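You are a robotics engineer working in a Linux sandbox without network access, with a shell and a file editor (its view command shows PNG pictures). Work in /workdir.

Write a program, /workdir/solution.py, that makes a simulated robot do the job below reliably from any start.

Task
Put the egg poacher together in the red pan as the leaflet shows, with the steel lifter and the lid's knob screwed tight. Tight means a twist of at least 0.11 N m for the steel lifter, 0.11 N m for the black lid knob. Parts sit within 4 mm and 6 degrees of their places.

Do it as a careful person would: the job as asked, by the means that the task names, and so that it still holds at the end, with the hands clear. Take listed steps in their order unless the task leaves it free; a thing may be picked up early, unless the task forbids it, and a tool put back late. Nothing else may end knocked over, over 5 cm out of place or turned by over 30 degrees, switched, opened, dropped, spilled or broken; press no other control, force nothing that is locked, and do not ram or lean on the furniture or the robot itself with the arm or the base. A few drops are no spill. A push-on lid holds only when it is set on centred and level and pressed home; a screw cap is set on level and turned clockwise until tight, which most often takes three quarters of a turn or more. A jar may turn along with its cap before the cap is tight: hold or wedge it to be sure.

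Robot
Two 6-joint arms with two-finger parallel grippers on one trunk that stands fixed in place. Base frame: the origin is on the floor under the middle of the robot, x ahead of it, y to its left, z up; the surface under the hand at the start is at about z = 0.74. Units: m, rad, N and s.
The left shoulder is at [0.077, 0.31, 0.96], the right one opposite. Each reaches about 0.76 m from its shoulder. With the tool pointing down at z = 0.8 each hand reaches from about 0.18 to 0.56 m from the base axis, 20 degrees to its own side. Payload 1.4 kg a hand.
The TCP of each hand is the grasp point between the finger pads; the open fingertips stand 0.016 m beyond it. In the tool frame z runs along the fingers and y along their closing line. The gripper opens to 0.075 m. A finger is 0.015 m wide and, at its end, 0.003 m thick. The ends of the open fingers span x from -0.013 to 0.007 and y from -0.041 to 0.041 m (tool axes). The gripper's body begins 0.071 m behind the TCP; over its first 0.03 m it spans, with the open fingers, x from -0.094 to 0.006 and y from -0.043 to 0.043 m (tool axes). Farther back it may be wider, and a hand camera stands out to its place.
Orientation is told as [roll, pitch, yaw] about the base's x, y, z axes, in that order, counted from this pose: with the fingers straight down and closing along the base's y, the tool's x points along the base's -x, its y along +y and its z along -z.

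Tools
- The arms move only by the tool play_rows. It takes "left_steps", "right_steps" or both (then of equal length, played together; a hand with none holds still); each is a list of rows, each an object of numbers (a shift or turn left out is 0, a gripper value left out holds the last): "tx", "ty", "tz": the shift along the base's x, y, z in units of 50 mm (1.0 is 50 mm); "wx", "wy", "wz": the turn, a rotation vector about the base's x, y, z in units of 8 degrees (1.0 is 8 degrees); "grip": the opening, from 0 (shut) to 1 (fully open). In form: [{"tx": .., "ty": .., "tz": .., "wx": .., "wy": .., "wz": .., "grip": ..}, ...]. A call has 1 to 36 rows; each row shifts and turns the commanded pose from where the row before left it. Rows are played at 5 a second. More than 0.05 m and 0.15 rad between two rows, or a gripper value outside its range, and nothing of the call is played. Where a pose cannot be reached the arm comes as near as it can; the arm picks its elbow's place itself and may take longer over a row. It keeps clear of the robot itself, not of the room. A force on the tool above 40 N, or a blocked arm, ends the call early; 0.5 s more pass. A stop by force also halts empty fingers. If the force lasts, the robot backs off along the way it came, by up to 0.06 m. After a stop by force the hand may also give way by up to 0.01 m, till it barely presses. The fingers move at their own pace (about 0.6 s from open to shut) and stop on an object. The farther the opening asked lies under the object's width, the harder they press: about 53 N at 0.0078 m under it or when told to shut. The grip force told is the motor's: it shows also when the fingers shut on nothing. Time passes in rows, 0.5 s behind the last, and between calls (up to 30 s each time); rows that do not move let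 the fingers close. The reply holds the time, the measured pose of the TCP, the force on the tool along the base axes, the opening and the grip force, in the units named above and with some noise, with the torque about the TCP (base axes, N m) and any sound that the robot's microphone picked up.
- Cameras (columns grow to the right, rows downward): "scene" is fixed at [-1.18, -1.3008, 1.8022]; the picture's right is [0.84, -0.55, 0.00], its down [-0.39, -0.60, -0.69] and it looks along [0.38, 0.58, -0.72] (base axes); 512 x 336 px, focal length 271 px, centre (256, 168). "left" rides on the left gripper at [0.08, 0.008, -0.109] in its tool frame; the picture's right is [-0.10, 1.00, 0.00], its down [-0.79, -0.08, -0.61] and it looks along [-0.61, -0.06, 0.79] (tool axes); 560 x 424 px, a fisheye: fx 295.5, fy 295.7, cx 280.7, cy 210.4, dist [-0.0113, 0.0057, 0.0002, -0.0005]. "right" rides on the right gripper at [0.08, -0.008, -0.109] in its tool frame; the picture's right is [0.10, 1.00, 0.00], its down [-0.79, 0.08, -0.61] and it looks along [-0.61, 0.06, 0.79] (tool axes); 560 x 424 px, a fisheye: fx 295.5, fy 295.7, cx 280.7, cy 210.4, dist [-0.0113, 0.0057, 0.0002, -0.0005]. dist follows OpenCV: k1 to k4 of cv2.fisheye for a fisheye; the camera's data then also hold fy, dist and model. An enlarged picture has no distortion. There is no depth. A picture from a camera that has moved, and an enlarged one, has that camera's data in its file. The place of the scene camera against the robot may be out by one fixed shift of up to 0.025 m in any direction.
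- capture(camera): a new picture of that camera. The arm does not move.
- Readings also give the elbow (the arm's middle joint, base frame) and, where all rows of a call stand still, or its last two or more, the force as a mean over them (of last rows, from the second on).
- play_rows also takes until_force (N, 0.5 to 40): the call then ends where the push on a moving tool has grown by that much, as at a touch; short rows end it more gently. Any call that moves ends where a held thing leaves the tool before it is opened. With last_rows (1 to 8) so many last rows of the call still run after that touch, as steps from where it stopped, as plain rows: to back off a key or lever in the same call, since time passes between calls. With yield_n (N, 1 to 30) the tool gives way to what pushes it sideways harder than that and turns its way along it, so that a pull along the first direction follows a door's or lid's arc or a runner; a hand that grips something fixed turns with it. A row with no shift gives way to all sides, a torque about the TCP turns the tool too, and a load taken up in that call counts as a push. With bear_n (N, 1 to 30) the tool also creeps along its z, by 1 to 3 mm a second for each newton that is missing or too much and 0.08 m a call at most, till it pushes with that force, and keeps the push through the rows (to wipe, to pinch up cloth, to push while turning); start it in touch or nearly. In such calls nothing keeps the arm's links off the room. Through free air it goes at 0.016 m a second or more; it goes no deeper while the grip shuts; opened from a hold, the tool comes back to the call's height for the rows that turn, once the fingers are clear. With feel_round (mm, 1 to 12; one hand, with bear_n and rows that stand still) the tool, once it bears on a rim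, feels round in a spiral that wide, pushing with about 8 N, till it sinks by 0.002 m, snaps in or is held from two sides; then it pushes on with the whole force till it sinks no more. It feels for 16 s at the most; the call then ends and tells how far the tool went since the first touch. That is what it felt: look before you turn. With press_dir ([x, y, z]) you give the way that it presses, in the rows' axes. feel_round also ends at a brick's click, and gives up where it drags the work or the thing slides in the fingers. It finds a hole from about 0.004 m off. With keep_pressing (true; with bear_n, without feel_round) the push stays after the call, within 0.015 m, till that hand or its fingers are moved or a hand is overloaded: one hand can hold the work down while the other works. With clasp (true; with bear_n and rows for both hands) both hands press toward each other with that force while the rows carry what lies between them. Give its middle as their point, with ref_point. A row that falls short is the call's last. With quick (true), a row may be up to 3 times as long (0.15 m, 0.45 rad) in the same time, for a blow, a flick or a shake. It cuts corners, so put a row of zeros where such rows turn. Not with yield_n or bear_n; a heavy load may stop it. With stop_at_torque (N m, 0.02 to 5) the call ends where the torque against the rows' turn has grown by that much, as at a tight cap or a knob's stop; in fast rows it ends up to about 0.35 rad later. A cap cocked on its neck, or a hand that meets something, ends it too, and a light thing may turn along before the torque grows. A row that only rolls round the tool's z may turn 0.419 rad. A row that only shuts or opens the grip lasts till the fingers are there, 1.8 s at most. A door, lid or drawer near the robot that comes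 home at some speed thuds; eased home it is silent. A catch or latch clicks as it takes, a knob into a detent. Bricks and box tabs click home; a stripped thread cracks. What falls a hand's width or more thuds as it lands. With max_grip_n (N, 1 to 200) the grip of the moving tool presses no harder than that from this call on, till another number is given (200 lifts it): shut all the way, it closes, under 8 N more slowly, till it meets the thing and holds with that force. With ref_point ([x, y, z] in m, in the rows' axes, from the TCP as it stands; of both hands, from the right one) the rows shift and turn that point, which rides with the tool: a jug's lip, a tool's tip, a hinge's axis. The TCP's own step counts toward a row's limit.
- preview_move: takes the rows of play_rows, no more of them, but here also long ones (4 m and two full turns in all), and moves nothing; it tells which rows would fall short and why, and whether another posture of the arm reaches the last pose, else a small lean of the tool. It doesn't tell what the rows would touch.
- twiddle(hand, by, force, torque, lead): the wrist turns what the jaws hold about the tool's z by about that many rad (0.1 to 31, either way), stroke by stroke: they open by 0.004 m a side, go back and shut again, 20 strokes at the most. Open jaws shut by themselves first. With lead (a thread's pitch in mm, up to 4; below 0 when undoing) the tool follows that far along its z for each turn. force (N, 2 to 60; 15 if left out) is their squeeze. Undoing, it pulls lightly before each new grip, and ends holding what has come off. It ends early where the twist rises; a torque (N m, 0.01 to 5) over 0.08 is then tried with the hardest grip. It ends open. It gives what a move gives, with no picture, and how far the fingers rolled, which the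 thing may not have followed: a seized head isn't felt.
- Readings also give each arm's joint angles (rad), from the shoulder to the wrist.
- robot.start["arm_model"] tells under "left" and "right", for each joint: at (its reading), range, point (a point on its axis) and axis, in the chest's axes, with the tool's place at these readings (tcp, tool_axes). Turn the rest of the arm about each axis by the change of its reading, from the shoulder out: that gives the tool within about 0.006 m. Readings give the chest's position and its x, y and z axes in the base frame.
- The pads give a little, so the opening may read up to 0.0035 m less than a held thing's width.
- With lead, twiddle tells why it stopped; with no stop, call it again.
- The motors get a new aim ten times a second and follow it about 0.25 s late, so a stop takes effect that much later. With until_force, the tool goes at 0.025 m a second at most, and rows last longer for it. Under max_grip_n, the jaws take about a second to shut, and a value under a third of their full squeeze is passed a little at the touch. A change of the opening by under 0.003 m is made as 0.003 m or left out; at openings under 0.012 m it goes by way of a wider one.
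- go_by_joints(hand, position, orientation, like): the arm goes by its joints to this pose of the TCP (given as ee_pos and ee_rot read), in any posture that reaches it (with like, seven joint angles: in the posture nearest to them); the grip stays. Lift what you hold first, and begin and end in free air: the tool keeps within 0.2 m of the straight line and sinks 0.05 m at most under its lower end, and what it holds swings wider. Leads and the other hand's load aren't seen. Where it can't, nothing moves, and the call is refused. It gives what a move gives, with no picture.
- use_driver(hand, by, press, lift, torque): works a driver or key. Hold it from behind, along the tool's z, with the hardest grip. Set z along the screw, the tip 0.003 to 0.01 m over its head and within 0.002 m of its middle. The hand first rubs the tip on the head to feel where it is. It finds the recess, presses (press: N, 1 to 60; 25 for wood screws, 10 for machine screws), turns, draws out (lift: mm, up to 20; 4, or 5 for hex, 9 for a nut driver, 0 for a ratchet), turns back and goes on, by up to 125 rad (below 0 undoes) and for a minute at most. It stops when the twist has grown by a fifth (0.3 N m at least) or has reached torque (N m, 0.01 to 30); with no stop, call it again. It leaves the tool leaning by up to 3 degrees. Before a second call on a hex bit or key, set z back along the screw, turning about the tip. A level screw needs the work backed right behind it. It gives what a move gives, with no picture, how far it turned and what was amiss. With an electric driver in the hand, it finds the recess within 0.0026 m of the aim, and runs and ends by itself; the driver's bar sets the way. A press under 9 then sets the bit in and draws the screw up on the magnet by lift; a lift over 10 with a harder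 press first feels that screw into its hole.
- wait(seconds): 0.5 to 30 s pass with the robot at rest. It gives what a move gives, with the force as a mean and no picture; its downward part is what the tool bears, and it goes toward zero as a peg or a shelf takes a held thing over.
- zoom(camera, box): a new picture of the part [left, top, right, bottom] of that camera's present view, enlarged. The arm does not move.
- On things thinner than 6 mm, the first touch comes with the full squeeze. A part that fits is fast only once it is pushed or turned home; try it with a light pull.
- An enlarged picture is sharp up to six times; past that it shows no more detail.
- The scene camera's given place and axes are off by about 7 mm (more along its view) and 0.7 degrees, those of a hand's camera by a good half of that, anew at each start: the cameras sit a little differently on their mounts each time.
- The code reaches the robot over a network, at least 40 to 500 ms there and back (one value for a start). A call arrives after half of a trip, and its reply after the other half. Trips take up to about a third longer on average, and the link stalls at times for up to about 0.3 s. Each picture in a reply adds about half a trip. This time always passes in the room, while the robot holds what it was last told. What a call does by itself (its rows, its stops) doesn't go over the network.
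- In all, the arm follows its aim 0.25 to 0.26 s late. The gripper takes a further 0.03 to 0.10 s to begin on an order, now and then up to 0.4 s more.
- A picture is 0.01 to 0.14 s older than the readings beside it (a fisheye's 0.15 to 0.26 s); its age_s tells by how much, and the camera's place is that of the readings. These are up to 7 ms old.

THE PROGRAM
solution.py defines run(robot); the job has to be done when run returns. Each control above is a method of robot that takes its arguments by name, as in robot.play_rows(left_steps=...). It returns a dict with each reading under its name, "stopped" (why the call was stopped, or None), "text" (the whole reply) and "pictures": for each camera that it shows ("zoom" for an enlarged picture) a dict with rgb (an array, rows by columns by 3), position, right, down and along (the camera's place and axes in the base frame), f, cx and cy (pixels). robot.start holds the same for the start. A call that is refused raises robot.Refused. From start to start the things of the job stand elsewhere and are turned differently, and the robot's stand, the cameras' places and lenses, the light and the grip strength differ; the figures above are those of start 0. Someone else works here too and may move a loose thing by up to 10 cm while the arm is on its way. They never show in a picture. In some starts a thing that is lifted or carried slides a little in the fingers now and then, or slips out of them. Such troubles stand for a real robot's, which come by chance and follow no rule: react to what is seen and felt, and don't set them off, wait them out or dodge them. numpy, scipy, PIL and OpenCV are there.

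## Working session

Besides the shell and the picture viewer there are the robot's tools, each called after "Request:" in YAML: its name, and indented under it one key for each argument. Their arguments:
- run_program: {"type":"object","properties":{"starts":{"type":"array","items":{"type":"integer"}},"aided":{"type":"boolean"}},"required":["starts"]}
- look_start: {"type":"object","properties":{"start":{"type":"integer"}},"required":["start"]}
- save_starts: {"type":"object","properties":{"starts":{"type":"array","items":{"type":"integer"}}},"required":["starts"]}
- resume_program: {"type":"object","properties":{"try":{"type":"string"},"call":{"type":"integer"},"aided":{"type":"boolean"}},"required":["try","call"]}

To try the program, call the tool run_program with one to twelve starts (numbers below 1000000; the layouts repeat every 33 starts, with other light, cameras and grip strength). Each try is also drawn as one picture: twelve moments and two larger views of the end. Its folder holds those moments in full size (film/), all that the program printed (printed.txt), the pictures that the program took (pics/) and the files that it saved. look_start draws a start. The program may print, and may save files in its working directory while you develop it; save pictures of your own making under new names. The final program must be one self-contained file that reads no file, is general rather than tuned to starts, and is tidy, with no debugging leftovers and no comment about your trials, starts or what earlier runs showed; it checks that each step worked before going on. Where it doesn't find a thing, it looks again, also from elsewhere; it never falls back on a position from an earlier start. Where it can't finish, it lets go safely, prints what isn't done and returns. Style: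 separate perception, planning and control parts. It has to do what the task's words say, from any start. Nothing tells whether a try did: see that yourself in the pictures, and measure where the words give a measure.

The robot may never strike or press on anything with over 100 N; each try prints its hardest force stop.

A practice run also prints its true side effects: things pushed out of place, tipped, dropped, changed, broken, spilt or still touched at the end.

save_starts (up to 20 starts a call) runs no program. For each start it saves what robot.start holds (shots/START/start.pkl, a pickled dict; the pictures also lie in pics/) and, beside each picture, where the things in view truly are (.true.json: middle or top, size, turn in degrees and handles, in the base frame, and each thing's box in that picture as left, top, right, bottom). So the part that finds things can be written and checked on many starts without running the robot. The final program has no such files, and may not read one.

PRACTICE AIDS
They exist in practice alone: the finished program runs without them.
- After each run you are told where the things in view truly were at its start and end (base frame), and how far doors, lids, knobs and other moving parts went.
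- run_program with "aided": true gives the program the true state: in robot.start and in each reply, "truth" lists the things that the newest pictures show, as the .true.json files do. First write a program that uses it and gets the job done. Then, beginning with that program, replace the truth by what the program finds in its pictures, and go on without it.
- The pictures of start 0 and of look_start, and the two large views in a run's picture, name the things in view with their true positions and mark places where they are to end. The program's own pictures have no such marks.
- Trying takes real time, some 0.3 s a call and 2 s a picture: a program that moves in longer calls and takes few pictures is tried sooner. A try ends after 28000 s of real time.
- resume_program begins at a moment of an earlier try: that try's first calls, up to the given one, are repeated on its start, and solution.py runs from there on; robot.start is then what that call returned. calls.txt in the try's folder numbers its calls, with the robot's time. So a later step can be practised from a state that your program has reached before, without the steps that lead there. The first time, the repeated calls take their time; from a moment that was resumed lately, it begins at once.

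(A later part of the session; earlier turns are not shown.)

```bash
cd /workdir && cat src/e_world.py src/e_find.py src/d_fit.py
```

```text
# ---- What is known of the table ------------------------------------------------------

SEEN_WELL, SURE = 0.45, 0.6  # scores of a fit: enough where a thing is expected, and enough anywhere

# How far a thing may be from its expected pose: along x, y and z, and turned about them.
ROUGHLY, AT_REST, HELD = np.array([(5, 5, 5, 6, 6, 6), (3, 3, 1.2, 1, 1, 3), (1, 1, 1, 1.5, 1.5, 1.5)]) * np.repeat([MM, DEG], 3)


@dataclass(eq=False)
class Thing:
    shape: Shape
    pose: np.ndarray = None  # None while it isn't found
    former: np.ndarray = None  # where it was before it got lost
    candidates: list = field(default_factory=list)  # poses that need a closer look

    @property
    def centre(self):
        return self.shape.centre(self.pose)


def shadow(points, margin=0.0):
    """The cells of the map under a convex body."""
    mask = np.zeros(MAP.shape[:2], np.uint8)
    cv2.fillConvexPoly(mask, cv2.convexHull(np.int32(np.stack(map_cells(points)[::-1], -1))), 1)
    return dilate(mask > 0, 1 + 2 * int(margin / MAP_STEP))


def piled(heights, points):
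    """A map of heights with some points added."""
    heights = heights.copy()
    np.maximum.at(heights, map_cells(points), points[:, 2])
    return heights


def cloud_of(thing):
    return transform(thing.pose, thing.shape.cloud)


def spun_like(shape, pose, reference):
    """Among the poses at which a thing looks the same, the one nearest to a reference."""
    turn = yaw_of(inverse(pose) @ reference)
    return pose @ spin(Z, turn - wrap(turn, shape.period) if shape.period else turn)


class World:
    """The things of the job and the ground that they lie on."""

    def __init__(self):
        self.pan, self.leaflet, self.plate, self.lid, self.knob, self.lifter = (
            Thing(shape) for shape in (PAN, LEAFLET, PLATE, LID, KNOB, LIFTER))
        self.boards, self.cups = [Thing(BOARD) for _ in range(2)], [Thing(CUP) for _ in range(4)]
        self.things = [self.pan, self.leaflet, *self.boards, self.plate, self.lid, *self.cups, self.knob, self.lifter]
        self.assembly = {self.pan: np.eye(4)}  # what is put together so far, with its pose in the pan's frame
        self.table = self.cloth = self.rack = np.zeros(MAP.shape[:2], bool)

    def known(self, *but):
        return [t for t in self.things if t.pose is not None and t.shape is not BOARD and t not in but]

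    def loose(self, *but):
        """The things that may be moved, each by itself."""
        return [t for t in self.things if t.shape not in (BOARD, LEAFLET) and t not in but
                and (t is self.pan or t not in self.assembly)]

    def on_pan(self, thing):
        """Whether a loose thing lies in the pan or on top of it."""
        return length((cloud_of(thing) - self.pan.centre)[:, :2]).min() < 75 * MM

    def mount(self, thing, pose):
        self.assembly[thing], thing.pose = inverse(self.pan.pose) @ pose, pose

    def lose(self, thing, former):
        thing.former = former
        for member in self.assembly if thing is self.pan else [thing]:
            member.pose = None

    def move(self, thing, pose):
        """Notes a thing's pose. What is put together moves as one, but the plate may turn in the pan."""
        if thing not in self.assembly:
            thing.pose = pose
            return
        pan = levelled(pose) if thing is self.pan else shift(place_of(pose) - place_of(thing.pose)) @ self.pan.pose
        turn = spin(Z, yaw_of(pose) - yaw_of(thing.pose) if thing is self.plate else 0.0)
        for member, local in self.assembly.items():
            self.assembly[member] = local if member is self.pan else turn @ local
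            member.pose = pan @ self.assembly[member]

    def ground(self):
        """The height of the table and the boards, over the map."""
        ground = np.full(MAP.shape[:2], TABLE_Z, np.float32)
        for board in self.boards:
            if board.pose is not None:
                ground[shadow(cloud_of(board))] = TABLE_Z + 10 * MM
        return ground

    def heights(self, *but):
        """The height of everything but some things, over the map."""
        heights = self.ground() + 9 * MM * self.rack + 45 * MM * self.cloth
        return functools.reduce(piled, map(cloud_of, self.known(*but)), heights)

    def looks(self, thing, views):
        """The shape that a thing shows in some views.

        The rims of the cups that are in count as part of the plate. So they do of the pan,
        in place of its handles, unless both of those are in sight to tell how it is turned.
        """
        rims = [Lathe(CUP_RIM, 5, inverse(thing.pose) @ cup.pose) for cup in self.cups
                if cup in self.assembly and thing in (self.pan, self.plate)]
        if thing is self.pan and not any(view.sees(transform(thing.pose, HANDLES)).all() for view in views):
            return Shape(PAN.name, PAN.solids[:1] + rims)
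        return Shape(PLATE.name, PLATE.solids + rims) if rims and thing is self.plate else thing.shape

    def fit(self, thing, views, spread, pose=None):
        """The thing's pose near where it is expected, and the score of that."""
        limit = np.minimum(spread, np.repeat([1, 2 * spread[0] / thing.shape.radius], 3))
        reaches, pose = np.geomspace(2.4 * spread[0], 1.5 * MM, 3), thing.pose if pose is None else pose
        return fit(self.looks(thing, views), pose, views, limit, self.known(thing), reaches)

    def grounded(self, thing, eye):
        """The pose of a small part, whose distance is hard to see, slid along the line of sight onto the ground."""
        points, ray = cloud_of(thing), thing.centre - eye
        gap = (points[:, 2] - self.ground()[map_cells(points)]).min()
        return shift(-ray / ray[2] * gap * (thing.shape in SCREWS and abs(gap) < 8 * MM)) @ thing.pose

    def measure(self, thing, view, spread):
        """A thing's pose in one picture and its score: the expected pose refined, unless another fits clearly better."""
        shape, others = self.looks(thing, [view]), self.known(thing)
        pose, score = self.fit(thing, [view], spread, self.grounded(thing, view.eye) if spread is AT_REST else None)
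        limit = 0 if spread is HELD else np.pi if thing.shape is CUP else 45 * DEG
        guesses = [best_spin(shape, thing.pose, [view], others, limit)]
        if spread is HELD and score < SURE:
            guesses = slide_guesses(thing.shape, thing.pose, view.tool)
        other, rival = best_fit(shape, guesses, [view], others, limit)
        if rival > score + 0.03 + 8 / (len(shape.outline(pose, view.eye)[0]) + 1):
            return spun_like(thing.shape, other, thing.pose), rival
        return pose, score

    def map_all(self, views):
        """Finds the table's top by its wood, cloth by its red checks, and all things."""
        wood = erode(pooled(views, TABLE_Z, wooden) > 0.45, 7)
        labels, _ = ndimage.label(wood)
        sizes = np.bincount(labels.ravel())[labels]
        self.table = shadow(MAP[wood & (sizes * MAP_STEP ** 2 > 0.012)])
        for thing in self.things[:2]:
            self.search(thing, views)
        red = pooled(views, TABLE_Z + 0.015, reddish, self.known()) > 0.2
        for thing in self.things[2:6]:
            self.search(thing, views)
        self.cloth = dilate(red, 29) & self.table
        for thing in self.things[:6]:
            if thing.pose is not None:
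                self.cloth &= ~shadow(cloud_of(thing), 0.04 * (thing in self.things[:2]))
        for thing in self.things[6:]:
            self.search(thing, views)
        if self.plate.pose is not None:
            self.rack = shadow(cloud_of(self.plate))

    def free_for(self, shape):
        """The cells of the map at which the middle of a thing may lie."""
        free = dilate(self.table, 31) & ~self.cloth
        for other in self.things:
            if other.pose is not None and (other.shape is not BOARD or shape is BOARD):
                free &= ~shadow(cloud_of(other), 0.1 * (shape is BOARD))
        return free

    def guesses(self, thing, views):
        """Rough poses at which a thing may lie, in groups by their spot, and how much each spot stands out."""
        shape, free, grounds = thing.shape, self.free_for(thing.shape), TABLE_Z + np.array([0, 10, 20]) * MM
        traces = {PAN: (RIM, grounds[:1], [0], free),
                  LEAFLET: (0, grounds[:1], np.arange(-30, 30, 1.5) * DEG, erode(self.table, 61)),
                  BOARD: (10 * MM, grounds[:1], np.arange(-45, 45, 2) * DEG, free),
                  PLATE: (PLATE_TOP, grounds, np.arange(0, 90, 10) * DEG, free),
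                  LID: (10 * MM, grounds[:2], [0], free)}
        if thing.former is not None:
            yield [thing.former], 1
        if shape in traces:
            yield trace_guesses(shape, views, *traces[shape]), 1
        else:
            feature, count, area = (yellowish, 2, None) if shape is CUP else (busyness, 9, self.table & ~self.cloth)
            response = blur(pooled(views, TABLE_Z + shape.middle[2] + 2 * MM, feature, self.known(), area), 4) * free
            for i, j in peaks(response, count, 0.04):
                spot = MAP[i, j] + TABLE_Z * Z
                showing = views_of(shape, shape.resting(spot, np.eye(4)), views, self.known())
                yield spot_guesses(shape, spot, showing), response[i, j] / response.max()
        if thing.former is not None and thing is not self.pan:
            spot, showing = shape.centre(thing.former), views_of(shape, thing.former, views, (), count=4)
            for view in showing:
                view.discount([other for other in self.things if other.pose is not None])
            yield fall_guesses(shape, np.r_[spot[:2], TABLE_Z + 0.03], self.heights(self.leaflet), showing), 1

    def search(self, thing, views):
        """Looks for a thing where it was and all over the table; unless it is sure, the candidates are kept."""
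        found = []
        for guesses, weight in self.guesses(thing, views):
            pose, score = best_fit(thing.shape, guesses, views, self.known())
            found += [(score + 0.2 * weight, pose)] * int(score > 0.18)
            if score > SURE + 0.1:
                break
        thing.candidates = [] if any(merit > SURE + 0.15 for merit, _ in found) else best_of(found, 7)
        for pose in best_of(found, 1):
            self.move(thing, pose if thing.former is None or thing is not self.pan else spun_like(PAN, pose, thing.former))
        return max([merit for merit, _ in found], default=0)

    def refind(self, thing, view):
        """Finds how a part lies that is about where it was thought, from an enlarged picture."""
        shape, guesses = thing.shape, [thing.pose]
        if shape.large:
            guesses += list(shift(np.outer([-0.01, 0.01], unit(thing.centre - view.eye))) @ thing.pose)
        elif self.fit(thing, [view], ROUGHLY)[1] < 0.75:
            guesses += spot_guesses(shape, np.r_[thing.centre[:2], cloud_of(thing)[:, 2].min() - 5 * MM], [view])
        pose, score = best_fit(shape, guesses, [view], self.known(thing))
        if score >= SEEN_WELL:
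            self.move(thing, spun_like(shape, pose, thing.pose))
            self.move(thing, self.measure(thing, view, AT_REST)[0])
        return score

    def update(self, views, *but):
        """Checks that the loose things are where they were, and looks for those that aren't."""
        missing, doubtful = [thing for thing in self.loose(*but) if thing.pose is None], []
        for thing in missing:
            self.search(thing, views)
        for thing in self.loose(*but, *missing):
            showing = views_of(thing.shape, thing.pose, views, self.known(thing))
            pose, score = self.fit(thing, showing, ROUGHLY)
            if score > SURE:
                self.move(thing, pose)
            elif len(showing) > 1:
                doubtful.append(thing)
        for thing in doubtful:
            self.lose(thing, thing.pose)
        for thing in self.loose(*but):
            if thing in doubtful or doubtful and thing.pose is None:
                self.search(thing, views)

    def doubted(self, view, *but):
        """The loose things near the hand that a view ought to show, but doesn't."""
        doubted = []
        for thing in self.loose(*but):
            if thing.pose is not None and apart(thing.pose, view.tool) < 0.13 + thing.shape.radius:
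                points, _ = thing.shape.outline(thing.pose, view.eye)
                hidden = [other.shape.hides(other.pose, points, view.eye) for other in self.known(thing)]
                if (view.sees(points) & ~np.any(hidden, 0)).mean() > 0.6 and self.fit(thing, [view], ROUGHLY)[1] < 0.4:
                    doubted.append(thing)
        return doubted


# ---- Finding things on the table -----------------------------------------------------

MAP_STEP = 2 * MM
MAP = level_grid(MAP_STEP, (0.0, 0.9), (-0.7, 0.84))


def map_cells(points):
    """The rows and columns of the map under these points."""
    cells = np.rint((points[..., :2] - MAP[0, 0, :2]) / MAP_STEP).astype(int)
    return tuple(np.moveaxis(np.clip(cells, 0, np.array(MAP.shape[:2]) - 1), -1, 0))


def pooled(views, z, feature, hiders=(), area=None, kind=np.float32):
    """A map of a feature of the pictures on the level z, within an area: its mean over those that see each spot."""
    total, count = np.zeros(MAP.shape[:2], kind), np.full(MAP.shape[:2], 0.5, np.float32)
    for view in views:
        window = tuple(slice(*ends) for ends in map_cells(view.eye + np.array([[-0.45], [0.45]])))
        image, valid = top_view(view, MAP[window] + z * Z, hiders)
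        valid = erode(valid, 5) & (True if area is None else area[window])
        total[window] += feature(image, valid) * valid
        count[window] += valid
    return total / count


def busyness(image, valid):
    """Large where edges of several directions lie close together, as on a small thing."""
    squares = squared_slopes(image) * valid
    edges = squares / np.sqrt(abs(squares) + 0.1)
    return blur(abs(edges), 4) - np.hypot(blur(edges.real, 4), blur(edges.imag, 4))


def peaks(response, count, spacing):
    """The cells of the highest local maxima of a map."""
    cells = np.argwhere((response == ndimage.maximum_filter(response, int(spacing / MAP_STEP))) & (response > 0))
    return cells[np.argsort(-response[tuple(cells.T)])[:count]]


def trace_guesses(shape, views, height, levels, yaws, allowed):
    """Upright poses at which the edges on the table match those that a large thing has at one height."""
    points, tangents = shape.outline(np.eye(4), 3 * Z)
    level = (abs(points[:, 2] - height) < 2 * MM) & (abs(tangents[:, 2]) < 0.1)
    guesses = []
    for z in levels:
        edges = fft.fft2(pooled(views, z + height, edginess, kind=np.complex64))
        best, best_yaw = np.zeros((2, *MAP.shape[:2]), np.float32)
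        for yaw in yaws:
            trace = np.zeros(MAP.shape[:2], np.complex64)
            cells = np.rint(transform(spin(Z, yaw), points[level])[:, :2] / MAP_STEP).astype(int)
            trace[tuple(cells.T)] = -np.exp(2j * (heading(tangents[level]) + yaw))
            response = blur(fft.ifft2(edges * fft.fft2(trace).conj()).real, 1)
            best_yaw[response > best] = yaw
            best = np.maximum(best, response)
        guesses += [shift(MAP[i, j] + z * Z) @ spin(Z, best_yaw[i, j]) for i, j in peaks(best * allowed, 3, 0.05)]
    return guesses


def views_of(shape, pose, views, others, count=5):
    """The nearest views that show a thing's middle."""
    if len(views) == 1:
        return views
    centre = shape.centre(pose)[None]
    showing = [view for view in views if shape.large and view.sees(transform(pose, shape.sparse)).mean() > 0.4
               or view.sees(centre)[0] and not any(o.shape.hides(o.pose, centre, view.eye)[0] for o in others)]
    return sorted(showing, key=lambda view: length(view.eye - centre[0]))[:count]


def scan(shape, pose, views, offsets):
    """The two offsets of a pose at which a thing's outline best runs along the pictures' edges: merits and poses."""
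    merits = np.zeros(len(offsets))
    for view in views:
        points, tangents = (array[::1 + len(array) // 50] for array in shape.outline(pose, view.eye))
        _, normals = view.edge_pixels(points, tangents)
        doubled = np.c_[normals[:, 1] ** 2 - normals[:, 0] ** 2, 2 * normals.prod(1)]
        merits += (sample(view.edges, view.project(points + offsets[:, None])) * doubled).sum(-1).mean(-1)
    first = merits.argmax()
    second = np.where(length((offsets - offsets[first])[:, :2]) > 5 * MM, merits, -np.inf).argmax()
    return [(merits[k], shift(offsets[k]) @ pose) for k in (first, second)]


def spot_guesses(shape, spot, views):
    """The poses at rest near a spot on the ground that best match the pictures' edges, some for each tilt."""
    steps, guesses = np.arange(-20, 21, 2), []
    offsets = lattice(steps, steps, (0, 5, 10) if len(views) > 1 else (5,)) * MM
    for lean in shape.tilts:
        poses = shape.resting(spot, spin(Z, around(1 + int(19.5 * np.sin(lean)))) @ spin(Y, lean))
        found = [entry for pose in poses for entry in scan(shape, pose, views, offsets)]
        guesses += best_of(found, 1 + len(found) // (3 + 4 * len(views)) * 2)
    return guesses


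def fall_guesses(shape, spot, heights, views):
    """The poses that best match the pictures' edges, of a thing that leans anyhow on whatever is round a spot."""
    steps, found = np.arange(-84, 85, 4 if shape.large else 3), []
    offsets = lattice(steps, steps, [0]) * MM
    heights, (rows, columns) = cv2.dilate(heights, np.ones((3, 3))), map_cells(spot + offsets)
    spacing, steepest = (5, 40) if shape.large else (22.5, 180)
    for lean in np.arange(0, steepest + 1, spacing) * DEG:
        for turn in spin(Z, around(1 + int(360 * np.sin(lean) / spacing))) @ spin(Y, lean):
            pose = shape.resting(spot, turn)
            points = transform(pose, shape.sparse[::7])
            across = np.rint((points - spot)[:, :2] / MAP_STEP).astype(int)
            below = heights.take((rows[:, None] + across[:, 0]) * MAP.shape[1] + columns[:, None] + across[:, 1], mode="clip")
            offsets[:, 2] = (below - points[:, 2]).max(1) - 1 * MM
            found += scan(shape, pose, views, offsets)
    return best_of(found, 20)


def slide_guesses(shape, pose, tool):
    """The poses that a held thing may have slid or swung to between the fingers."""
    pads, slides = tool @ shift(PAD), lattice(np.arange(-6, 7) * (7.5 if shape.large else 15) * DEG, (0, 6 * MM))
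    return list(shift(np.outer(-slides[:, 1], Z)) @ pads @ spin(Y, slides[:, 0]) @ inverse(pads) @ pose)


def best_spin(shape, pose, views, others, limit):
    """The pose turned about its own axis, within a limit, if its marks are clearly better found so."""
    options, fine = [], np.arange(-2, 3) * 1.2 * DEG
    for angle in wrap(np.arange(0, shape.period, 6 * DEG), shape.period) if shape.marks and limit else ():
        if abs(angle) <= limit:
            evidence = Evidence(shape, pose @ spin(Z, angle), views, 8 * MM, others, marks_only=True)
            surplus = evidence.surplus(np.outer(fine, np.r_[0, 0, 0, axis_of(pose)]))
            options.append((surplus.max(), angle + fine[surplus.argmax()]) if angle else (surplus.max() + 4, 0.0))
    return pose @ spin(Z, best_of(options, 1)[0]) if options else pose


def best_fit(shape, guesses, views, others, spin_limit=np.pi):
    """The best pose that comes of several rough guesses, and its score."""
    spread, rough, fine = np.repeat([5 * MM, min(12 * DEG, 8 * MM / shape.radius)], 3), [], [(None, 0)]
    for pose in guesses:
        pose, score = fit(shape, pose, views_of(shape, pose, views, others), spread, others, (8 * MM, 4 * MM))
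        rough.append((score, pose))
    tried = []
    for pose in best_of(rough, 3):
        if not any(apart(pose, p) < 4 * MM and axis_of(pose) @ axis_of(p) > 0.99 for p in tried):
            tried.append(pose)
            showing = views_of(shape, pose, views, others)
            pose = best_spin(shape, pose, showing, others, spin_limit)
            fine.append(fit(shape, pose, showing, spread, others, (4 * MM, 2 * MM)))
    return max(fine, key=lambda entry: entry[1])


# ---- Fitting a shape's outline to the edges in pictures ------------------------------

def _softened(view, level):
    return blur(view.rgb, 1.4 ** level)


def softened(view, sigma):
    return _softened(view, round(np.log(max(sigma, 0.7)) / np.log(1.4)))


def edges_near(view, points, tangents, reach):
    """Searches a picture across an outline, up to the reach to either side.

    Returns the directions of search, and for each point the offsets and the worth (0 to 1)
    of its best edges.
    """
    across = unit(np.cross(tangents, points - view.eye))
    pixel = np.median(length(points - view.eye)) / view.f
    step = max(reach / 16, 0.7 * pixel)
    count = int(max(4, reach / step)) + 2
    offsets = np.arange(-count, count + 1) * step
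    uv = view.project(points)
    normal = (view.project(points + step * across) - uv) / step
    along = unit(normal)[:, ::-1] * [-1, 1] * (2 * step / pixel)
    strips = uv[:, None] + offsets[:, None] * normal[:, None] + np.multiply.outer([-1, 0, 1], along)[:, :, None]
    colour = sample(softened(view, 0.8 * step / pixel), strips)
    mean = colour.mean(0)
    strength = length(mean[:, 2:] - mean[:, :-2]) - 0.4 * length(colour[2] - colour[0])[:, 1:-1]
    before, here, after = strength[:, :-2], strength[:, 1:-1], strength[:, 2:]
    contrast = np.maximum(here, 0) / (length(mean[:, 2:-2]) + 60)
    worth = contrast ** 2 / (contrast ** 2 + 0.025 ** 2) * (here > before) * (here >= after)
    places = offsets[2:-2] + 0.5 * step * (after - before) / np.maximum(2 * here - before - after, 1e-6)
    best = np.argsort(-worth, axis=1)[:, :4]
    return across, np.take_along_axis(places, best, 1), np.take_along_axis(worth, best, 1), step


def alignment(view, points, tangents):
    """How well the picture's contours run along an outline at each point, however faint they are: -1 to 1."""
    uv, normals = view.edge_pixels(points, tangents)
    step = max(0.2 * MM * view.f / np.median(length(points - view.eye)), 1.0)
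    along, across = step * lattice(range(-4, 5), range(-2, 3)).T[..., None, None]
    patches = sample(softened(view, step), uv + across * normals + along * normals[:, ::-1] * [-1, 1])
    slopes = np.gradient(np.log(patches.reshape(9, 5, -1, 3) + 20), axis=(0, 1))
    lengthwise, crosswise = ((slope[1:-1, 1:-1] ** 2).mean((0, 1, 3)) for slope in slopes)
    return (crosswise - lengthwise) / (crosswise + lengthwise + 0.005 ** 2)


class Evidence:
    """The edges near a shape's outline in some pictures, as a function of a small step of its pose."""

    def __init__(self, shape, pose, views, reach, others=(), marks_only=False):
        self.centre, self.count, self.sights, found = shape.centre(pose), 0, [], []
        for view in views:
            points, tangents = shape.outline(pose, view.eye, marks_only)
            seen = view.sees(points)
            for other in others:
                if other.shape.may_hide(other.pose, self.centre, shape.radius, view.eye):
                    seen &= ~other.shape.hides(other.pose, points, view.eye)
            if seen.sum() >= 8:
                across, places, worth, step = edges_near(view, points[seen], tangents[seen], reach)
                slopes = np.c_[across, np.cross(points[seen] - self.centre, across)]
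                slack = np.hypot(1.3 * step, (0.15 if len(views) == 1 else 0.6) * MM)
                found.append((slopes / slack, places / slack, worth))
                self.count += len(worth)
                self.sights.append((view, points[seen], tangents[seen]))
        found = found or [(np.zeros((1, 6)), np.zeros((1, 4)), np.zeros((1, 4)))]
        self.slopes, self.places, self.worth = (np.vstack(column) for column in zip(*found))

    def matches(self, steps, stride=1):
        misses = self.places[::stride].astype(np.float32) - (steps @ self.slopes[::stride].T).astype(np.float32)[..., None]
        return self.worth[::stride].astype(np.float32) * np.exp(-0.5 * misses ** 2)

    def score(self, steps, stride=1):
        return self.matches(steps, stride).max(-1).mean(-1)

    def verdict(self, step):
        """The share of the outline that is found, by its edges and by its direction; less where little is in sight."""
        aligned = sum(alignment(view, transform(self.motion(step), points), tangents).sum()
                      for view, points, tangents in self.sights)
        return (self.score(step) * self.count + aligned) / 2 / (self.count + 10)

    def motion(self, step):
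        return shift(self.centre + step[:3]) @ rotate(step[3:]) @ shift(-self.centre)

    def surplus(self, steps):
        """How many more of the outline's points are found than by chance."""
        return (self.score(steps) - 0.3) * self.count

    def search(self, spread):
        """The best step among random ones, drawn ever closer round the best."""
        random, centre, width = np.random.default_rng(0), np.zeros(6), spread
        for _ in range(4):
            steps = np.r_[[centre], centre + width * random.normal(size=(400, 6))]
            merit = self.score(steps, 1 + len(self.slopes) // 200) - 0.004 * ((steps / spread) ** 2).sum(1)
            centre, width = steps[merit.argmax()], 0.55 * width
        return centre

    def refine(self, step, offset, spread):
        """Weighted least squares from a step, held by a prior from which the pose is already offset."""
        rows = np.arange(len(self.slopes))
        for _ in range(6):
            matches = self.matches(step)
            best = matches.argmax(1)
            weighted = self.slopes.T * matches[rows, best] * 40 / len(rows)
            step = np.linalg.solve(weighted @ self.slopes + np.diag(spread ** -2.0),
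                                   weighted @ self.places[rows, best] - offset / spread ** 2)
        return step


def fit(shape, pose, views, spread, others=(), reaches=(12 * MM, 4 * MM, 1.5 * MM)):
    """The pose near a given one that best lays the shape's outline on the pictures' edges.

    The spread tells how far off the given pose may be. Returns the pose and its score.
    """
    total = np.zeros(6)
    for reach in reaches:
        evidence = Evidence(shape, pose, views, reach, others)
        limit = np.repeat([0.4 * reach, 0.4 * reach / shape.radius], 3)
        step = evidence.refine(evidence.search(np.minimum(spread, limit)), total, spread)
        pose, total = evidence.motion(step) @ pose, total + step
    return pose, evidence.verdict(step)
```

```bash
cd /workdir && cat src/f_plan.py src/g_control.py
```

```text
# ======================================================================================
# Planning
# ======================================================================================

def finger_points(opening):
    """Points on the lower part of both fingers, in the tool frame."""
    points = []
    for z in np.r_[16:-9:-4, -9:-41:-7.7]:
        near, far, thick = (np.interp(-z, -FINGER[:, 0], FINGER[:, k]) for k in (1, 2, 3))
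        across = np.linspace(near, far, 5 if z > -10 else 8)
        points.append(lattice(across, np.outer((1, -1), opening / 2 / MM + np.array([0, thick])).ravel(), (z,)))
    return np.vstack(points) * MM


def body_points(opening):
    """Points on the rest of the hand: the fingers' heels, the body, the camera and the wrist."""
    wide = max(45, opening / 2 / MM + 25)
    blocks = (((-46, -wide, -54), (8, wide, -42)), ((-94, -wide, -100), (9, wide, -54)),
              ((-94, -68, -170), (9, 68, -100)), ((10, -20, -135), (90, 20, -102)), ((90, -20, -135), (102, 20, -116)), ((-90, -45, -215), (2, 45, -170)))
    return np.vstack([Block(low, high, 20).surface(22 * MM) for low, high in blocks])


class Relief:
    """How high things stand over each cell of the map."""

    def __init__(self, heights):
        self.heights, self._widened = heights.astype(np.float32), {}

    def clearance(self, poses, points, margin):
        """For each pose, how far its points stay above everything that lies within a margin of them."""
        if margin not in self._widened:
            size = 1 + 2 * round(margin / MAP_STEP)
            disc = cv2.getStructuringElement(cv2.MORPH_ELLIPSE, (size + 2, size + 2))[1:-1, 1:-1]
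            self._widened[margin] = cv2.dilate(self.heights, disc.copy())
        gaps, points = [np.zeros(0)], np.float32(np.c_[points, np.ones(len(points))].T)
        cells = np.float32((poses[:, :2] - MAP[0, 0, :2, None] * np.eye(4)[3]) / MAP_STEP)
        for k in range(0, len(poses), 500):
            rows, columns, z = (np.float32(part[k:k + 500]) @ points for part in (cells[:, 0], cells[:, 1], poses[:, 2]))
            below = cv2.remap(self._widened[margin], columns, rows, cv2.INTER_NEAREST, borderMode=cv2.BORDER_REPLICATE)
            gaps.append((z - below).min(-1))
        return np.concatenate(gaps)


def strain(q):
    """A cost for joint angles that are awkward for the arm."""
    return 25 * (np.clip(q[:, 2], 1.2, 2.4) - q[:, 2]) ** 2 + q[:, 4] ** 2 + 0.3 * q[:, 5] ** 2


def route(model, heights, start, goal, points):
    """Joint angles that take the tool from the angles start to the pose goal, as low as is safe for its points.

    The way rises over what stands below it in ramps of 45 degrees.
    """
    relief, end = Relief(heights), model.nearest_joints(goal, 0.75)
    line = model.tool(np.linspace(start, end, 40))
    altitudes = np.minimum(line[:, 2, 3], line[[0, -1], 2, 3].max())
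    ramps = np.maximum(apart(line[:, None], line) - 15 * MM, 0)
    for _ in range(30):
        across = model.nearest_joints(raised(line, altitudes - line[:, 2, 3]), 0.75)
        lacking = 16 * MM - relief.clearance(model.tool(across), points, 20 * MM)
        if lacking.max() < 1 * MM:
            return np.r_[np.linspace(start, across[0], 8), across, np.linspace(across[-1], end, 8)]
        needed = np.minimum(altitudes + np.minimum(lacking, 0.02), 1.12) * (lacking > 0)
        altitudes = np.maximum(altitudes, (needed - ramps).max(1))
    raise Mishap("there is no free way for the hand")


def plan_view(world, thing, models, lenses, random):
    """The side and the tool pose from which a hand's camera has a good view of the whole of a thing."""
    points, relief, options = transform(thing.pose, 1.1 * thing.shape.sparse[::5]), Relief(world.heights()), []
    yaw, pitch, distance, row = lattice(np.arange(-120, 121, 15) * DEG, np.arange(-20, 51, 10) * DEG,
                                        (0.2, 0.25, 0.3, 0.35), (-0.4, -0.25, -0.1)).T
    for side, lens in lenses.items():
        model, turns = models[side], tool_pose(0 * Z, yaw, pitch)
        cameras = turns @ model.mount
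        sight = np.einsum("nij,nj->ni", cameras[:, :3, :3], unit(Z + np.outer(row, Y)))
        tools = shift(thing.centre - sight * distance[:, None] - place_of(cameras)) @ turns
        q, shown = model.joints(tools), lens.sees(transform(lens.tool @ inverse(tools), points)).mean(1)
        cost = 15 * np.sqrt(1 - shown) + 8 * distance + 6 * (np.arccos(-sight[:, 2]) - 20 * DEG) ** 2 + strain(q) \
            + 0.4 * random.random(len(q))
        hand = np.r_[finger_points(FULL_OPENING), body_points(FULL_OPENING)]
        cost[(leeway(q) < 0.1) | (q[:, 2] < 0.8) | (tools[:, 0, 3] < 0.22)
             | (relief.clearance(tools, hand, 20 * MM) < 30 * MM)] = np.inf
        options.append((cost.min(), side, tools[cost.argmin()]))
    cost, side, tool = min(options, key=lambda option: option[0])
    if not np.isfinite(cost):
        raise Mishap(f"no camera gets near the {thing.shape.name}")
    return side, tool


# ---- Grasps --------------------------------------------------------------------------

def tips_at(r, z):
    """The pads' place, for each pitch, that keeps the fingertips at a height."""
    return lambda pitch: np.outer(z + 5 * np.cos(pitch) + 7.4 * abs(np.sin(pitch)), Z) + r * X


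def pads_at(z):
    return lambda pitch: np.outer(np.full(len(pitch), z), Z)


def pads_past(z):
    """The pads' place, for each pitch, that takes a head at z deep between the fingers, upright or lying."""
    def pads(pitch):
        depth = np.interp(abs(pitch), np.array([40, 45, 60, 90, 120]) * DEG, (9, 0, 0, 3, 0))
        return z * Z + depth * (np.sin(pitch) * X - np.cos(pitch) * Z)
    return pads


class Grip:
    """A way to hold a part, given in mm and degrees, with its tool poses in the part's frame.

    The poses have a row for each pitch and a column for each turn about the part's axis.
    A roll of 90 closes the fingers along that axis. The play is how far off centre the open
    fingers can come down on the part as it lies on its side.
    """

    def __init__(self, pads, width, opening, force, pitches, turns=range(0, 360, 15), roll=0, play=5.5, cost=0.0):
        self.width, self.opening, self.play = width * MM, opening * MM, play * MM
        self.force, self.cost = force, cost
        pitches, turns = np.array(pitches)[:, None] * DEG, np.array(turns) * DEG
        self.poses = shift(pads(pitches)[:, None] * MM) @ spin(Z, turns) @ spin(X, roll * DEG) @ tool_pose(0 * Z, 0, pitches)
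        self.fingers, self.body = finger_points(self.opening), body_points(self.opening)

    def holds(self, opening):
        return abs(opening - self.width) < 2.5 * MM + 0.12 * self.width


ANY_PITCH, FROM_ABOVE, FROM_BELOW = range(-180, 180, 5), range(-30, 51, 5), np.r_[-180:-115:5, 120:180:5]
GRIPS = {
    PLATE: [Grip(tips_at(0, 4.1), 4.5, 22, 200, FROM_ABOVE)],
    LID: [Grip(tips_at(0, 31), 4.5, 22, 200, FROM_ABOVE)],
    LIFTER: [Grip(pads_past(25), 22.5, 38, 200, ANY_PITCH, play=8.5),
             Grip(pads_at(8), 16.5, 31, 200, FROM_BELOW, cost=2),
             Grip(pads_at(17), 32.5, 47, 200, [0], range(0, 360, 5), roll=90, cost=2)],
    KNOB: [Grip(pads_past(27), 38, 55, 200, ANY_PITCH, play=8.5),
           Grip(pads_at(8), 22, 35, 200, FROM_BELOW, cost=1),
           Grip(pads_at(17), 32.5, 53, 30, [0], range(0, 360, 5), roll=90, cost=4)],
    CUP: [Grip(tips_at(25.5, 32.5), 15, 27, 20, FROM_ABOVE, turns=(0, 180)),
          Grip(pads_at(28), 63, 75, 10, range(-180, 180, 5), range(0, 360, 10), cost=8),
          Grip(pads_at(12), 49, 75, 10, FROM_BELOW, cost=8)],
}
HOVER = 35 * MM
STROKE_STEP = 5 * DEG


def backed_off(tools, distance):
    """The tool poses moved upward without a shift along the fingers' closing line."""
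    closing = tools[..., :3, 1]
    return shift(distance * unit(Z - closing * closing[..., 2:])) @ tools


def upright_frame(shape, pose):
    """The pose, for a round part turned about its axis so that its y lies level."""
    axis = axis_of(pose)
    return pose if shape.period else shift(place_of(pose)) @ spin(Z, heading(axis)) @ spin(Y, tilt(pose))


class Rater:
    """Rates tool poses by how easily an arm reaches them and by how much room the hand has there."""

    def __init__(self, heights, models):
        beside_trunk = (abs(MAP[..., 1]) < 0.4) * np.select([MAP[..., 0] < 0.12, MAP[..., 0] < 0.15], [1.1, 0.86])
        self.relief, self.models = Relief(np.maximum(heights, beside_trunk)), models

    def rate(self, side, grip, tools, graze=np.inf):
        """The cost of each of an array of tool poses; infinite where it can't be used.

        graze is the cost of fingers that come so close to something that they may touch it.
        """
        costs = np.full(tools.shape[:-2], np.inf)
        index = np.argwhere((tools[..., 2, 2] < -np.cos(56 * DEG)) & (abs(tools[..., 2, 1]) < np.sin(32 * DEG)))
        q = self.models[side].joints(tools[tuple(index.T)])
        reached = (leeway(q) > 0.1) & (q[:, 2] > 0.68)
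        index, q = index[reached], q[reached]
        poses = tools[tuple(index.T)]
        cost = strain(q) + grip.cost + 4 * (1 + poses[:, 2, 2]) + 8 * poses[:, 2, 1] ** 2
        hover = backed_off(poses, HOVER)
        q = self.models[side].joints(hover)
        cost[(leeway(q) < 0.07) | (q[:, 2] < 0.55)] = np.inf
        for at, points, margin, gap, penalty in (
                (poses, grip.fingers, 2, 1, graze), (poses, grip.fingers, 0, -1, np.inf),
                (poses, grip.body, 12, 3, graze), (poses, grip.body, 6, 1, np.inf), (hover, grip.fingers, 4, 1, np.inf),
                (poses, grip.fingers, 4, 1, 3), (poses, grip.fingers, 8, 1, 1), (poses, grip.body, 20, 10, 1.5)):
            left = np.flatnonzero(np.isfinite(cost))
            cost[left[self.relief.clearance(at[left], points, margin * MM) < gap * MM]] += penalty
        costs[tuple(index.T)] = cost
        return costs


# ---- From where a part lies to where it belongs --------------------------------------

@dataclass(eq=False)
class Place:
    """Where a part can be set down: on a base, relative to that, or else on the table."""
    local: np.ndarray
    hover: float = 15 * MM  # how far above it the part is still free of everything
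    base: Thing = None
    cost: float = 0.0
    fall: float = 0.0  # how far above it the part is let go
    thread: float = 0.0  # how far down the part is screwed from there

    @property
    def pose(self):
        return self.local if self.base is None else levelled(self.base.pose) @ self.local

    @property
    def release(self):
        return raised(self.pose, self.fall)


HOP = 8  # the cost of picking a part up once more
GRAZE = 100  # the cost of a grasp at which the hand may touch something else
LENIENCE = np.r_[[0 * Z], circle(around(4)) + Z] * 1.2 * MM  # a part in the hand may go where it all but fits


def stopovers(world, thing, random):
    """Random places on free, flat ground, at which a part can be left to take it again otherwise."""
    shape, ground = thing.shape, world.ground()
    flat = (cv2.morphologyEx(ground, cv2.MORPH_GRADIENT, np.ones((3, 3))) < 3 * MM) & erode(world.table, 21)
    free = (world.heights(thing) - ground < 3 * MM) & (length((MAP - world.pan.centre)[..., :2]) > 0.09)
    flat, free, inside = (ndimage.distance_transform_edt(mask, MAP_STEP) for mask in (flat, free, world.table))
    near = np.minimum(*(length((MAP - base)[..., :2]) for base in ARM_BASE.values())) < 0.55
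    cells = np.argwhere((flat > 0.7 * shape.radius + 15 * MM) & (free > shape.radius + 15 * MM) & near)
    places = []
    for i, j in random.permutation(cells)[:{PLATE: 60, LID: 120}.get(shape, 300)]:
        lean = 0 if random.random() < 0.55 or len(shape.tilts) == 1 else shape.tilts[1]
        pose = shape.resting(MAP[i, j] + ground[i, j] * Z, spin(Z, random.uniform(0, 2 * np.pi)) @ spin(Y, lean))
        risk = 3 * (lean > 0) + 3 * np.exp((shape.radius - free[i, j]) / 0.033) + 10 * np.exp(-inside[i, j] / 0.1)
        places.append(Place(pose, cost=8 * (apart(pose, thing.pose) + apart(pose, world.pan.pose)) + risk))
    return places


class Planner:
    """Chooses the grasps and stopovers that bring a part to one of its goals at the least cost."""

    def __init__(self, world, thing, goals, models, random, whim=0.0):
        self.world, self.thing, self.shape, self.goals = world, thing, thing.shape, goals
        self.random, self.whim = random.integers(1 << 30), whim
        self.rater = Rater(world.heights(thing), models)
        self.places = goals + stopovers(world, thing, random)
        self.releases = np.array([place.release for place in self.places])
        self.ways = list(itertools.product(SIDES, GRIPS[thing.shape]))
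        at = {way: self._pooled(self._place_costs(*way, way[1].poses)) for way in self.ways}
        self.rest = np.array([place.cost if place in goals else np.inf for place in self.places])
        for _ in range(5):
            self.onward = {way: (at[way] + self.rest[:, None, None]).min(0) for way in self.ways}
            from_there = np.min([(at[way] + self.onward[way]).min((1, 2)) for way in self.ways], 0)
            self.rest[len(goals):] = (HOP + from_there + [place.cost for place in self.places])[len(goals):]

    def _pooled(self, costs):
        """For a round part, the turn about its axis is free each time."""
        return costs if self.shape.period else costs.min(-1, keepdims=True)

    def _place_costs(self, side, grip, grasps):
        """The cost of each grasp at each place; a screw is set on its stud with the hand about upright."""
        batches = np.array_split(self.releases[:, None, None], 1 + len(self.places) * grasps.size // 2_000_000)
        costs = np.concatenate([self.rater.rate(side, grip, releases @ grasps) for releases in batches])
        pitch = np.arctan2(-grasps[..., 2, 0], -grasps[..., 2, 2])
        threaded = [place.thread > 0 for place in self.places]
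        costs[threaded] += np.where(abs(pitch - 13 * DEG) < 26 * DEG, 8 * (pitch - 20 * DEG) ** 2, np.inf)
        return costs

    def grasp(self, heights=None):
        """The best way to pick the part up: its cost, the side, the grip and the tool pose in the part's frame.

        With heights, it is for surroundings that are changed so.
        """
        pose, rater = self.thing.pose, self.rater if heights is None else Rater(heights, self.rater.models)
        frame, options, random = upright_frame(self.shape, pose), [], np.random.default_rng(self.random)
        sunk = np.clip(-Relief(self.world.ground()).clearance(frame[None], self.shape.sparse, 0)[0], 0, 3 * MM)
        lying = self.shape in SCREWS and np.sin(tilt(pose)) > 0.9
        changes = lattice((0, 10, -10, 20, -20), (0, 4.5, -4.5), (0, 1, -1)) if lying else [(0, 0, 0)]
        for (side, grip), (skew, along, across) in itertools.product(self.ways, changes):
            pads = shift(place_of(frame @ grip.poses @ shift(PAD)))
            tools = pads @ spin(Z, skew * DEG) @ inverse(pads) @ frame @ grip.poses @ shift(across * grip.play * Y)
            tools = shift(along * MM * np.cross(Z, tools[..., :3, 1]) + sunk * Z) @ tools
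            costs = rater.rate(side, grip, tools, GRAZE) + self.onward[side, grip]
            costs += (skew / 5) ** 2 + 3 * abs(along) + 40 * abs(across)
            costs += self.whim * (random.random() + random.random(costs.shape[1]))
            best = np.unravel_index(costs.argmin(), costs.shape)
            options.append((costs[best], side, grip, inverse(pose) @ raised(tools[best], -sunk)))
        return min(options, key=lambda option: option[0])

    def placing(self, side, grip, held, aside=False):
        """The best place for the part as it sits in the hand, or the best stopover, and the tool pose there."""
        grasps = spin(Z, around(1 if self.shape.period else 36)[None]) @ inverse(held)
        if not self.shape.period:
            grasps = spin(Z, -heading(inverse(held)[:3, 1]) + np.pi / 2) @ grasps
        costs = self._place_costs(side, grip, shift(LENIENCE)[:, None] @ grasps).min(1)
        costs += np.minimum(self.rest, 1000)[:, None]
        costs[:len(self.goals) * aside] = np.inf
        if not np.isfinite(costs.min(initial=np.inf)):
            raise Mishap(f"there is no place for the {self.shape.name} as it is held")
        place, turn = np.unravel_index(costs.argmin(), costs.shape)
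        return self.places[place], self.releases[place] @ grasps[0, turn]


def plan_strokes(world, screw, models):
    """The side and the tool poses, in the screw's frame, of the best clockwise stroke on its head."""
    grip, rater, options = GRIPS[screw.shape][0], Rater(world.heights(screw), models), []
    pitches, turns = np.arange(0, 41, 5) * DEG, np.arange(0, 2 * np.pi - 1e-6, STROKE_STEP)
    grasps = tool_pose(place_of(grip.poses[0, 0] @ shift(PAD)), turns, pitches[:, None])
    for side in SIDES:
        costs = rater.rate(side, grip, shift(place_of(screw.pose)) @ grasps)
        for count in range(7, 30, 2):
            worst = ndimage.maximum_filter1d(costs, count, mode="wrap") + 120 / count
            pitch, turn = np.unravel_index(worst.argmin(), worst.shape)
            options.append((worst[pitch, turn], side, grasps[pitch, (turn + count // 2 - np.arange(count)) % len(turns)]))
    cost, side, stroke = min(options, key=lambda option: option[0])
    if not np.isfinite(cost):
        raise Mishap(f"no hand can turn the {screw.shape.name}")
    return side, stroke


def overhung(thing, pan):
    """Whether a part lies so close under the rim or a handle of a pan that it can't be lifted straight up."""
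    points = transform(pan, PAN.cloud[length(PAN.cloud[:, :2]) > 90 * MM])
    relief = Relief(piled(np.zeros(MAP.shape[:2]), points))
    return not thing.shape.large and relief.clearance(thing.pose[None], thing.shape.sparse, 4 * MM)[0] < -20 * MM


def plan_slide(planner, handle, slid):
    """How to slide the pan by a handle so that a part beside it can be taken: the cost, side, grasp and shift.

    Together with the shift by which it has been slid so far, the pan stays near its place.
    It may push small parts along, but nothing else.
    """
    world, models, grip = planner.world, planner.rater.models, GRIPS[handle.shape][0]
    here, there = Rater(world.heights(handle), models), Rater(world.heights(planner.thing, *world.assembly), models)
    firm = Relief(world.heights(*world.assembly, *world.cups, world.lifter, world.knob))
    tools, options = handle.pose @ grip.poses, [(np.inf, None, None, None)]
    for step in 30 * MM * circle(heading(world.pan.centre - planner.thing.centre) + np.arange(-90, 91, 15) * DEG):
        pan = shift(step) @ world.pan.pose
        gaps = [relief.clearance(pan[None], PAN.sparse, 4 * MM)[0] for relief in (firm, there.relief)]
        if length(slid + step) < 32 * MM and gaps[0] > -4 * MM and not overhung(planner.thing, pan):
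            after = planner.grasp(piled(there.relief.heights, transform(pan, PAN.cloud)))[0] + 30 * (gaps[1] < -4 * MM)
            for side in SIDES:
                costs = here.rate(side, grip, tools) + there.rate(side, grip, shift(step) @ tools) + after
                options.append((costs.min(), side, grip.poses.reshape(-1, 4, 4)[costs.argmin()], step))
    return min(options, key=lambda option: option[0])


def seats(world, thing):
    """The places where a part belongs. The screwed parts stop short of them, where their threads begin."""
    if thing is world.plate:
        turns = yaw_of(world.pan.pose) + around(4) - yaw_of(thing.pose)
        return [Place(shift(LEDGE * Z) @ spin(Z, a), 36 * MM, world.pan, abs(wrap(turn))) for a, turn in zip(around(4), turns)]
    if thing is world.lifter:
        return [Place(shift((PLATE_TOP + 7 * MM) * Z), 13 * MM, world.plate, thread=7 * MM)]
    if thing is world.lid:
        return [Place(shift((RIM - LID_LIP) * Z), 18 * MM, world.pan)]
    if thing is world.knob:
        return [Place(shift((LID_TOP + 3 * MM) * Z), 17 * MM, world.lid, thread=3 * MM)]
    places = [Place(shift(hole + (PLATE_TOP - FLANGE) * Z) @ spin(Z, heading(hole)), 35 * MM - fall, world.plate, cost, fall)
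              for hole in HOLES for cost, fall in ((0, 0), (4, 9 * MM))]
    taken = [cup.pose for cup in world.cups if cup in world.assembly and cup is not thing]
    return [place for place in places if all(apart(place.pose, pose) > 0.02 for pose in taken)]


def awkward_first(world, cup, models):
    """The holes that a cup held by its tab can hardly reach, if there are any: they need their neighbours empty."""
    places, rater, grip = seats(world, cup), Rater(world.heights(cup), models), GRIPS[CUP][0]
    easy = [p for p in places if min(rater.rate(side, grip, p.release @ grip.poses).min() for side in SIDES) < 9]
    return [p for p in places if all(apart(p.pose, other.pose) > 0.02 for other in easy)] or places


# ======================================================================================
# Control
# ======================================================================================

ROW_KEYS = ("tx", "ty", "tz", "wx", "wy", "wz")
ROW_UNITS = np.repeat([0.05, 8 * DEG], 3)
ROWS_IN_A_CALL = 36


class Hand:
    """One arm with its gripper and camera, told where the tool is truly to go."""

    def __init__(self, robot, side):
        self.robot, self.side, self.reply = robot, side, robot.start
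        picture = robot.start["pictures"][side]
        self.model = ArmModel(side, inverse(self.read_pose) @ given_pose(picture))
        self.lens = View(picture, self.model, self.opening)
        self.push = 0.0  # the upward force that the arm is set to exert

    def reading(self, name):
        return np.array(self.reply[f"{self.side}_{name}"], float)

    @property
    def read_pose(self):
        turn = Rotation.from_euler("xyz", self.reading("ee_rot")).as_rotvec()
        return shift(self.reading("ee_pos")) @ rotate(turn) @ TOOL_DOWN

    @property
    def q(self):
        return joints_for(self.side, self.read_pose)

    @property
    def pose(self):
        return self.model.tool(self.q)

    @property
    def opening(self):
        return float(self.reading("grip_width"))

    @property
    def force(self):
        """The force on the tool beyond the one that it is set to bear."""
        return self.reading("ft_force") + self.push * Z

    def ask(self, control, **arguments):
        try:
            return control(**arguments)
        except self.robot.Refused as refusal:
            raise Mishap(f"the robot refused a call: {refusal}") from refusal

    def play(self, rows, **options):
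        """Plays rows; False if the torque asked for ended them. Any other early end is a mishap."""
        self.reply = self.ask(self.robot.play_rows, **{f"{self.side}_steps": rows}, **options)
        stopped = self.reply["stopped"]
        if stopped:
            self.push = 0.0
        if stopped and not ("stop_at_torque" in options and "torque grew" in stopped):
            raise Mishap(stopped)
        return not stopped

    def step(self, steps, opening=None, rest=1, **options):
        """Takes steps of the pose, a row for each, and rests for some rows."""
        rows = [dict(zip(ROW_KEYS, row)) for row in (np.reshape(steps, (-1, 6)) / ROW_UNITS).tolist()] + [{}] * rest
        if opening is not None:
            rows[0] = dict(rows[0], grip=opening / FULL_OPENING)
        return all(self.play(rows[k:k + ROWS_IN_A_CALL], **options) for k in range(0, len(rows), ROWS_IN_A_CALL))

    def _aims(self, q, push):
        return forward(self.side, q + give(self.side, q, push * Z))

    def follow(self, path, pace=0.04, **options):
        """Goes along a finely divided path of joint angles, easing in and out; pace is the longest row."""
        aims = self._aims(path, self.push)
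        steps = difference(aims[1:], aims[:-1])
        effort = np.maximum(length(steps[:, :3]) / pace, length(steps[:, 3:]) / min(0.13, 8 * pace))
        progress = np.r_[0, np.cumsum(effort + 1e-9)]
        count = int(progress[-1]) + 3
        speeds = np.minimum(np.minimum(np.arange(count), np.arange(count)[::-1]) + 1, 3)
        marks = np.r_[0, np.cumsum(speeds)] / speeds.sum() * progress[-1]
        aims = self._aims(np.stack([np.interp(marks, progress, joint) for joint in path.T], -1), self.push)
        return self.step(difference(aims[1:], aims[:-1]), **options)

    def glide(self, pose, pace=0.008, **options):
        """Goes to a pose in a straight line, or as near as the arm easily reaches."""
        line = nudged(self.pose, np.linspace(0, difference(pose, self.pose), 20))
        self.follow(np.r_[[self.q], self.model.nearest_joints(line[1:], 0.55)], pace, **options)

    def settle(self, pose, within=0.5 * MM):
        """Makes up for friction and sag till the tool rests at the pose, or bears on something."""
        for _ in range(8):
            miss = difference(pose, self.pose)
            level, height, turn = length(miss[:2]) > within, abs(miss[2]) > 2 * within, length(miss[3:]) > 0.6 * DEG
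            if not (level or height or turn) or length(self.force) > 4.5:
                break
            self.step([np.clip(miss * np.repeat([level, height, turn], [2, 1, 3]), -0.02, 0.02)])

    def approach(self, poses, within=0.5 * MM):
        """Goes from pose to pose, and comes to rest exactly at each; False if something holds it up."""
        for pose in poses:
            self.glide(pose)
            self.settle(pose, within)
            if self.pose[2, 3] - pose[2, 3] > 4 * MM and self.force[2] > 4.5:
                return False
        return True

    def withdraw(self, pose):
        """Goes up to a pose from where it presses on something, though the soft arm has to unbend first."""
        for _ in range(4):
            self.glide(pose, rest=2)
            if pose[2, 3] - self.pose[2, 3] < 4 * MM:
                break

    def drag(self, pose):
        """Goes to a pose against friction, and takes the strain off the soft arm there."""
        lag = np.zeros(6)
        for _ in range(3):
            self.glide(pose, pace=0.004, rest=2)
            lag += difference(pose, self.pose)
        self.step([-lag / 3] * 3, rest=2)

    def touch_down(self, pose):
        """Lowers what is held to a pose and leaves its weight there; returns how far above the pose it rests."""
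        self.glide(pose, pace=0.003)
        self.bear(-1.5)
        height = self.pose[2, 3] - pose[2, 3]
        self.bear(0.0)
        return height

    def bear(self, push):
        """Sets the soft arm to exert an upward force, with none sideways: to carry a weight or, below zero, to press."""
        change = difference(self._aims(self.q, push), self._aims(self.q, self.push))
        count = int(abs(push - self.push) / 3) + 1
        if push != self.push:
            self.push = push
            self.step([change / count] * count)

    def open_to(self, opening):
        self.play([{"grip": min(1.0, opening / FULL_OPENING)}])

    def squeeze(self, force):
        self.play([{"grip": 0.0}, {}, {}], max_grip_n=force)

    def capture(self):
        reply = self.ask(self.robot.capture, camera=self.side)
        return View(reply["pictures"][self.side], self.model, self.opening)

    def zoom_on(self, centre, radius):
        """An enlarged picture of a ball."""
        camera = self.pose @ self.model.mount
        size = np.array(self.lens.rgb.shape[1::-1])
        half = np.clip(self.lens.f * radius / length(centre - place_of(camera)), 47, size[1] // 2)
        middle = np.clip(self.lens.project(centre, camera), half, size - half)
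        box = [int(edge) for edge in np.r_[middle - half, middle + half]]
        reply = self.ask(self.robot.zoom, camera=self.side, box=box)
        return View(reply["pictures"]["zoom"], self.model, self.opening)
```

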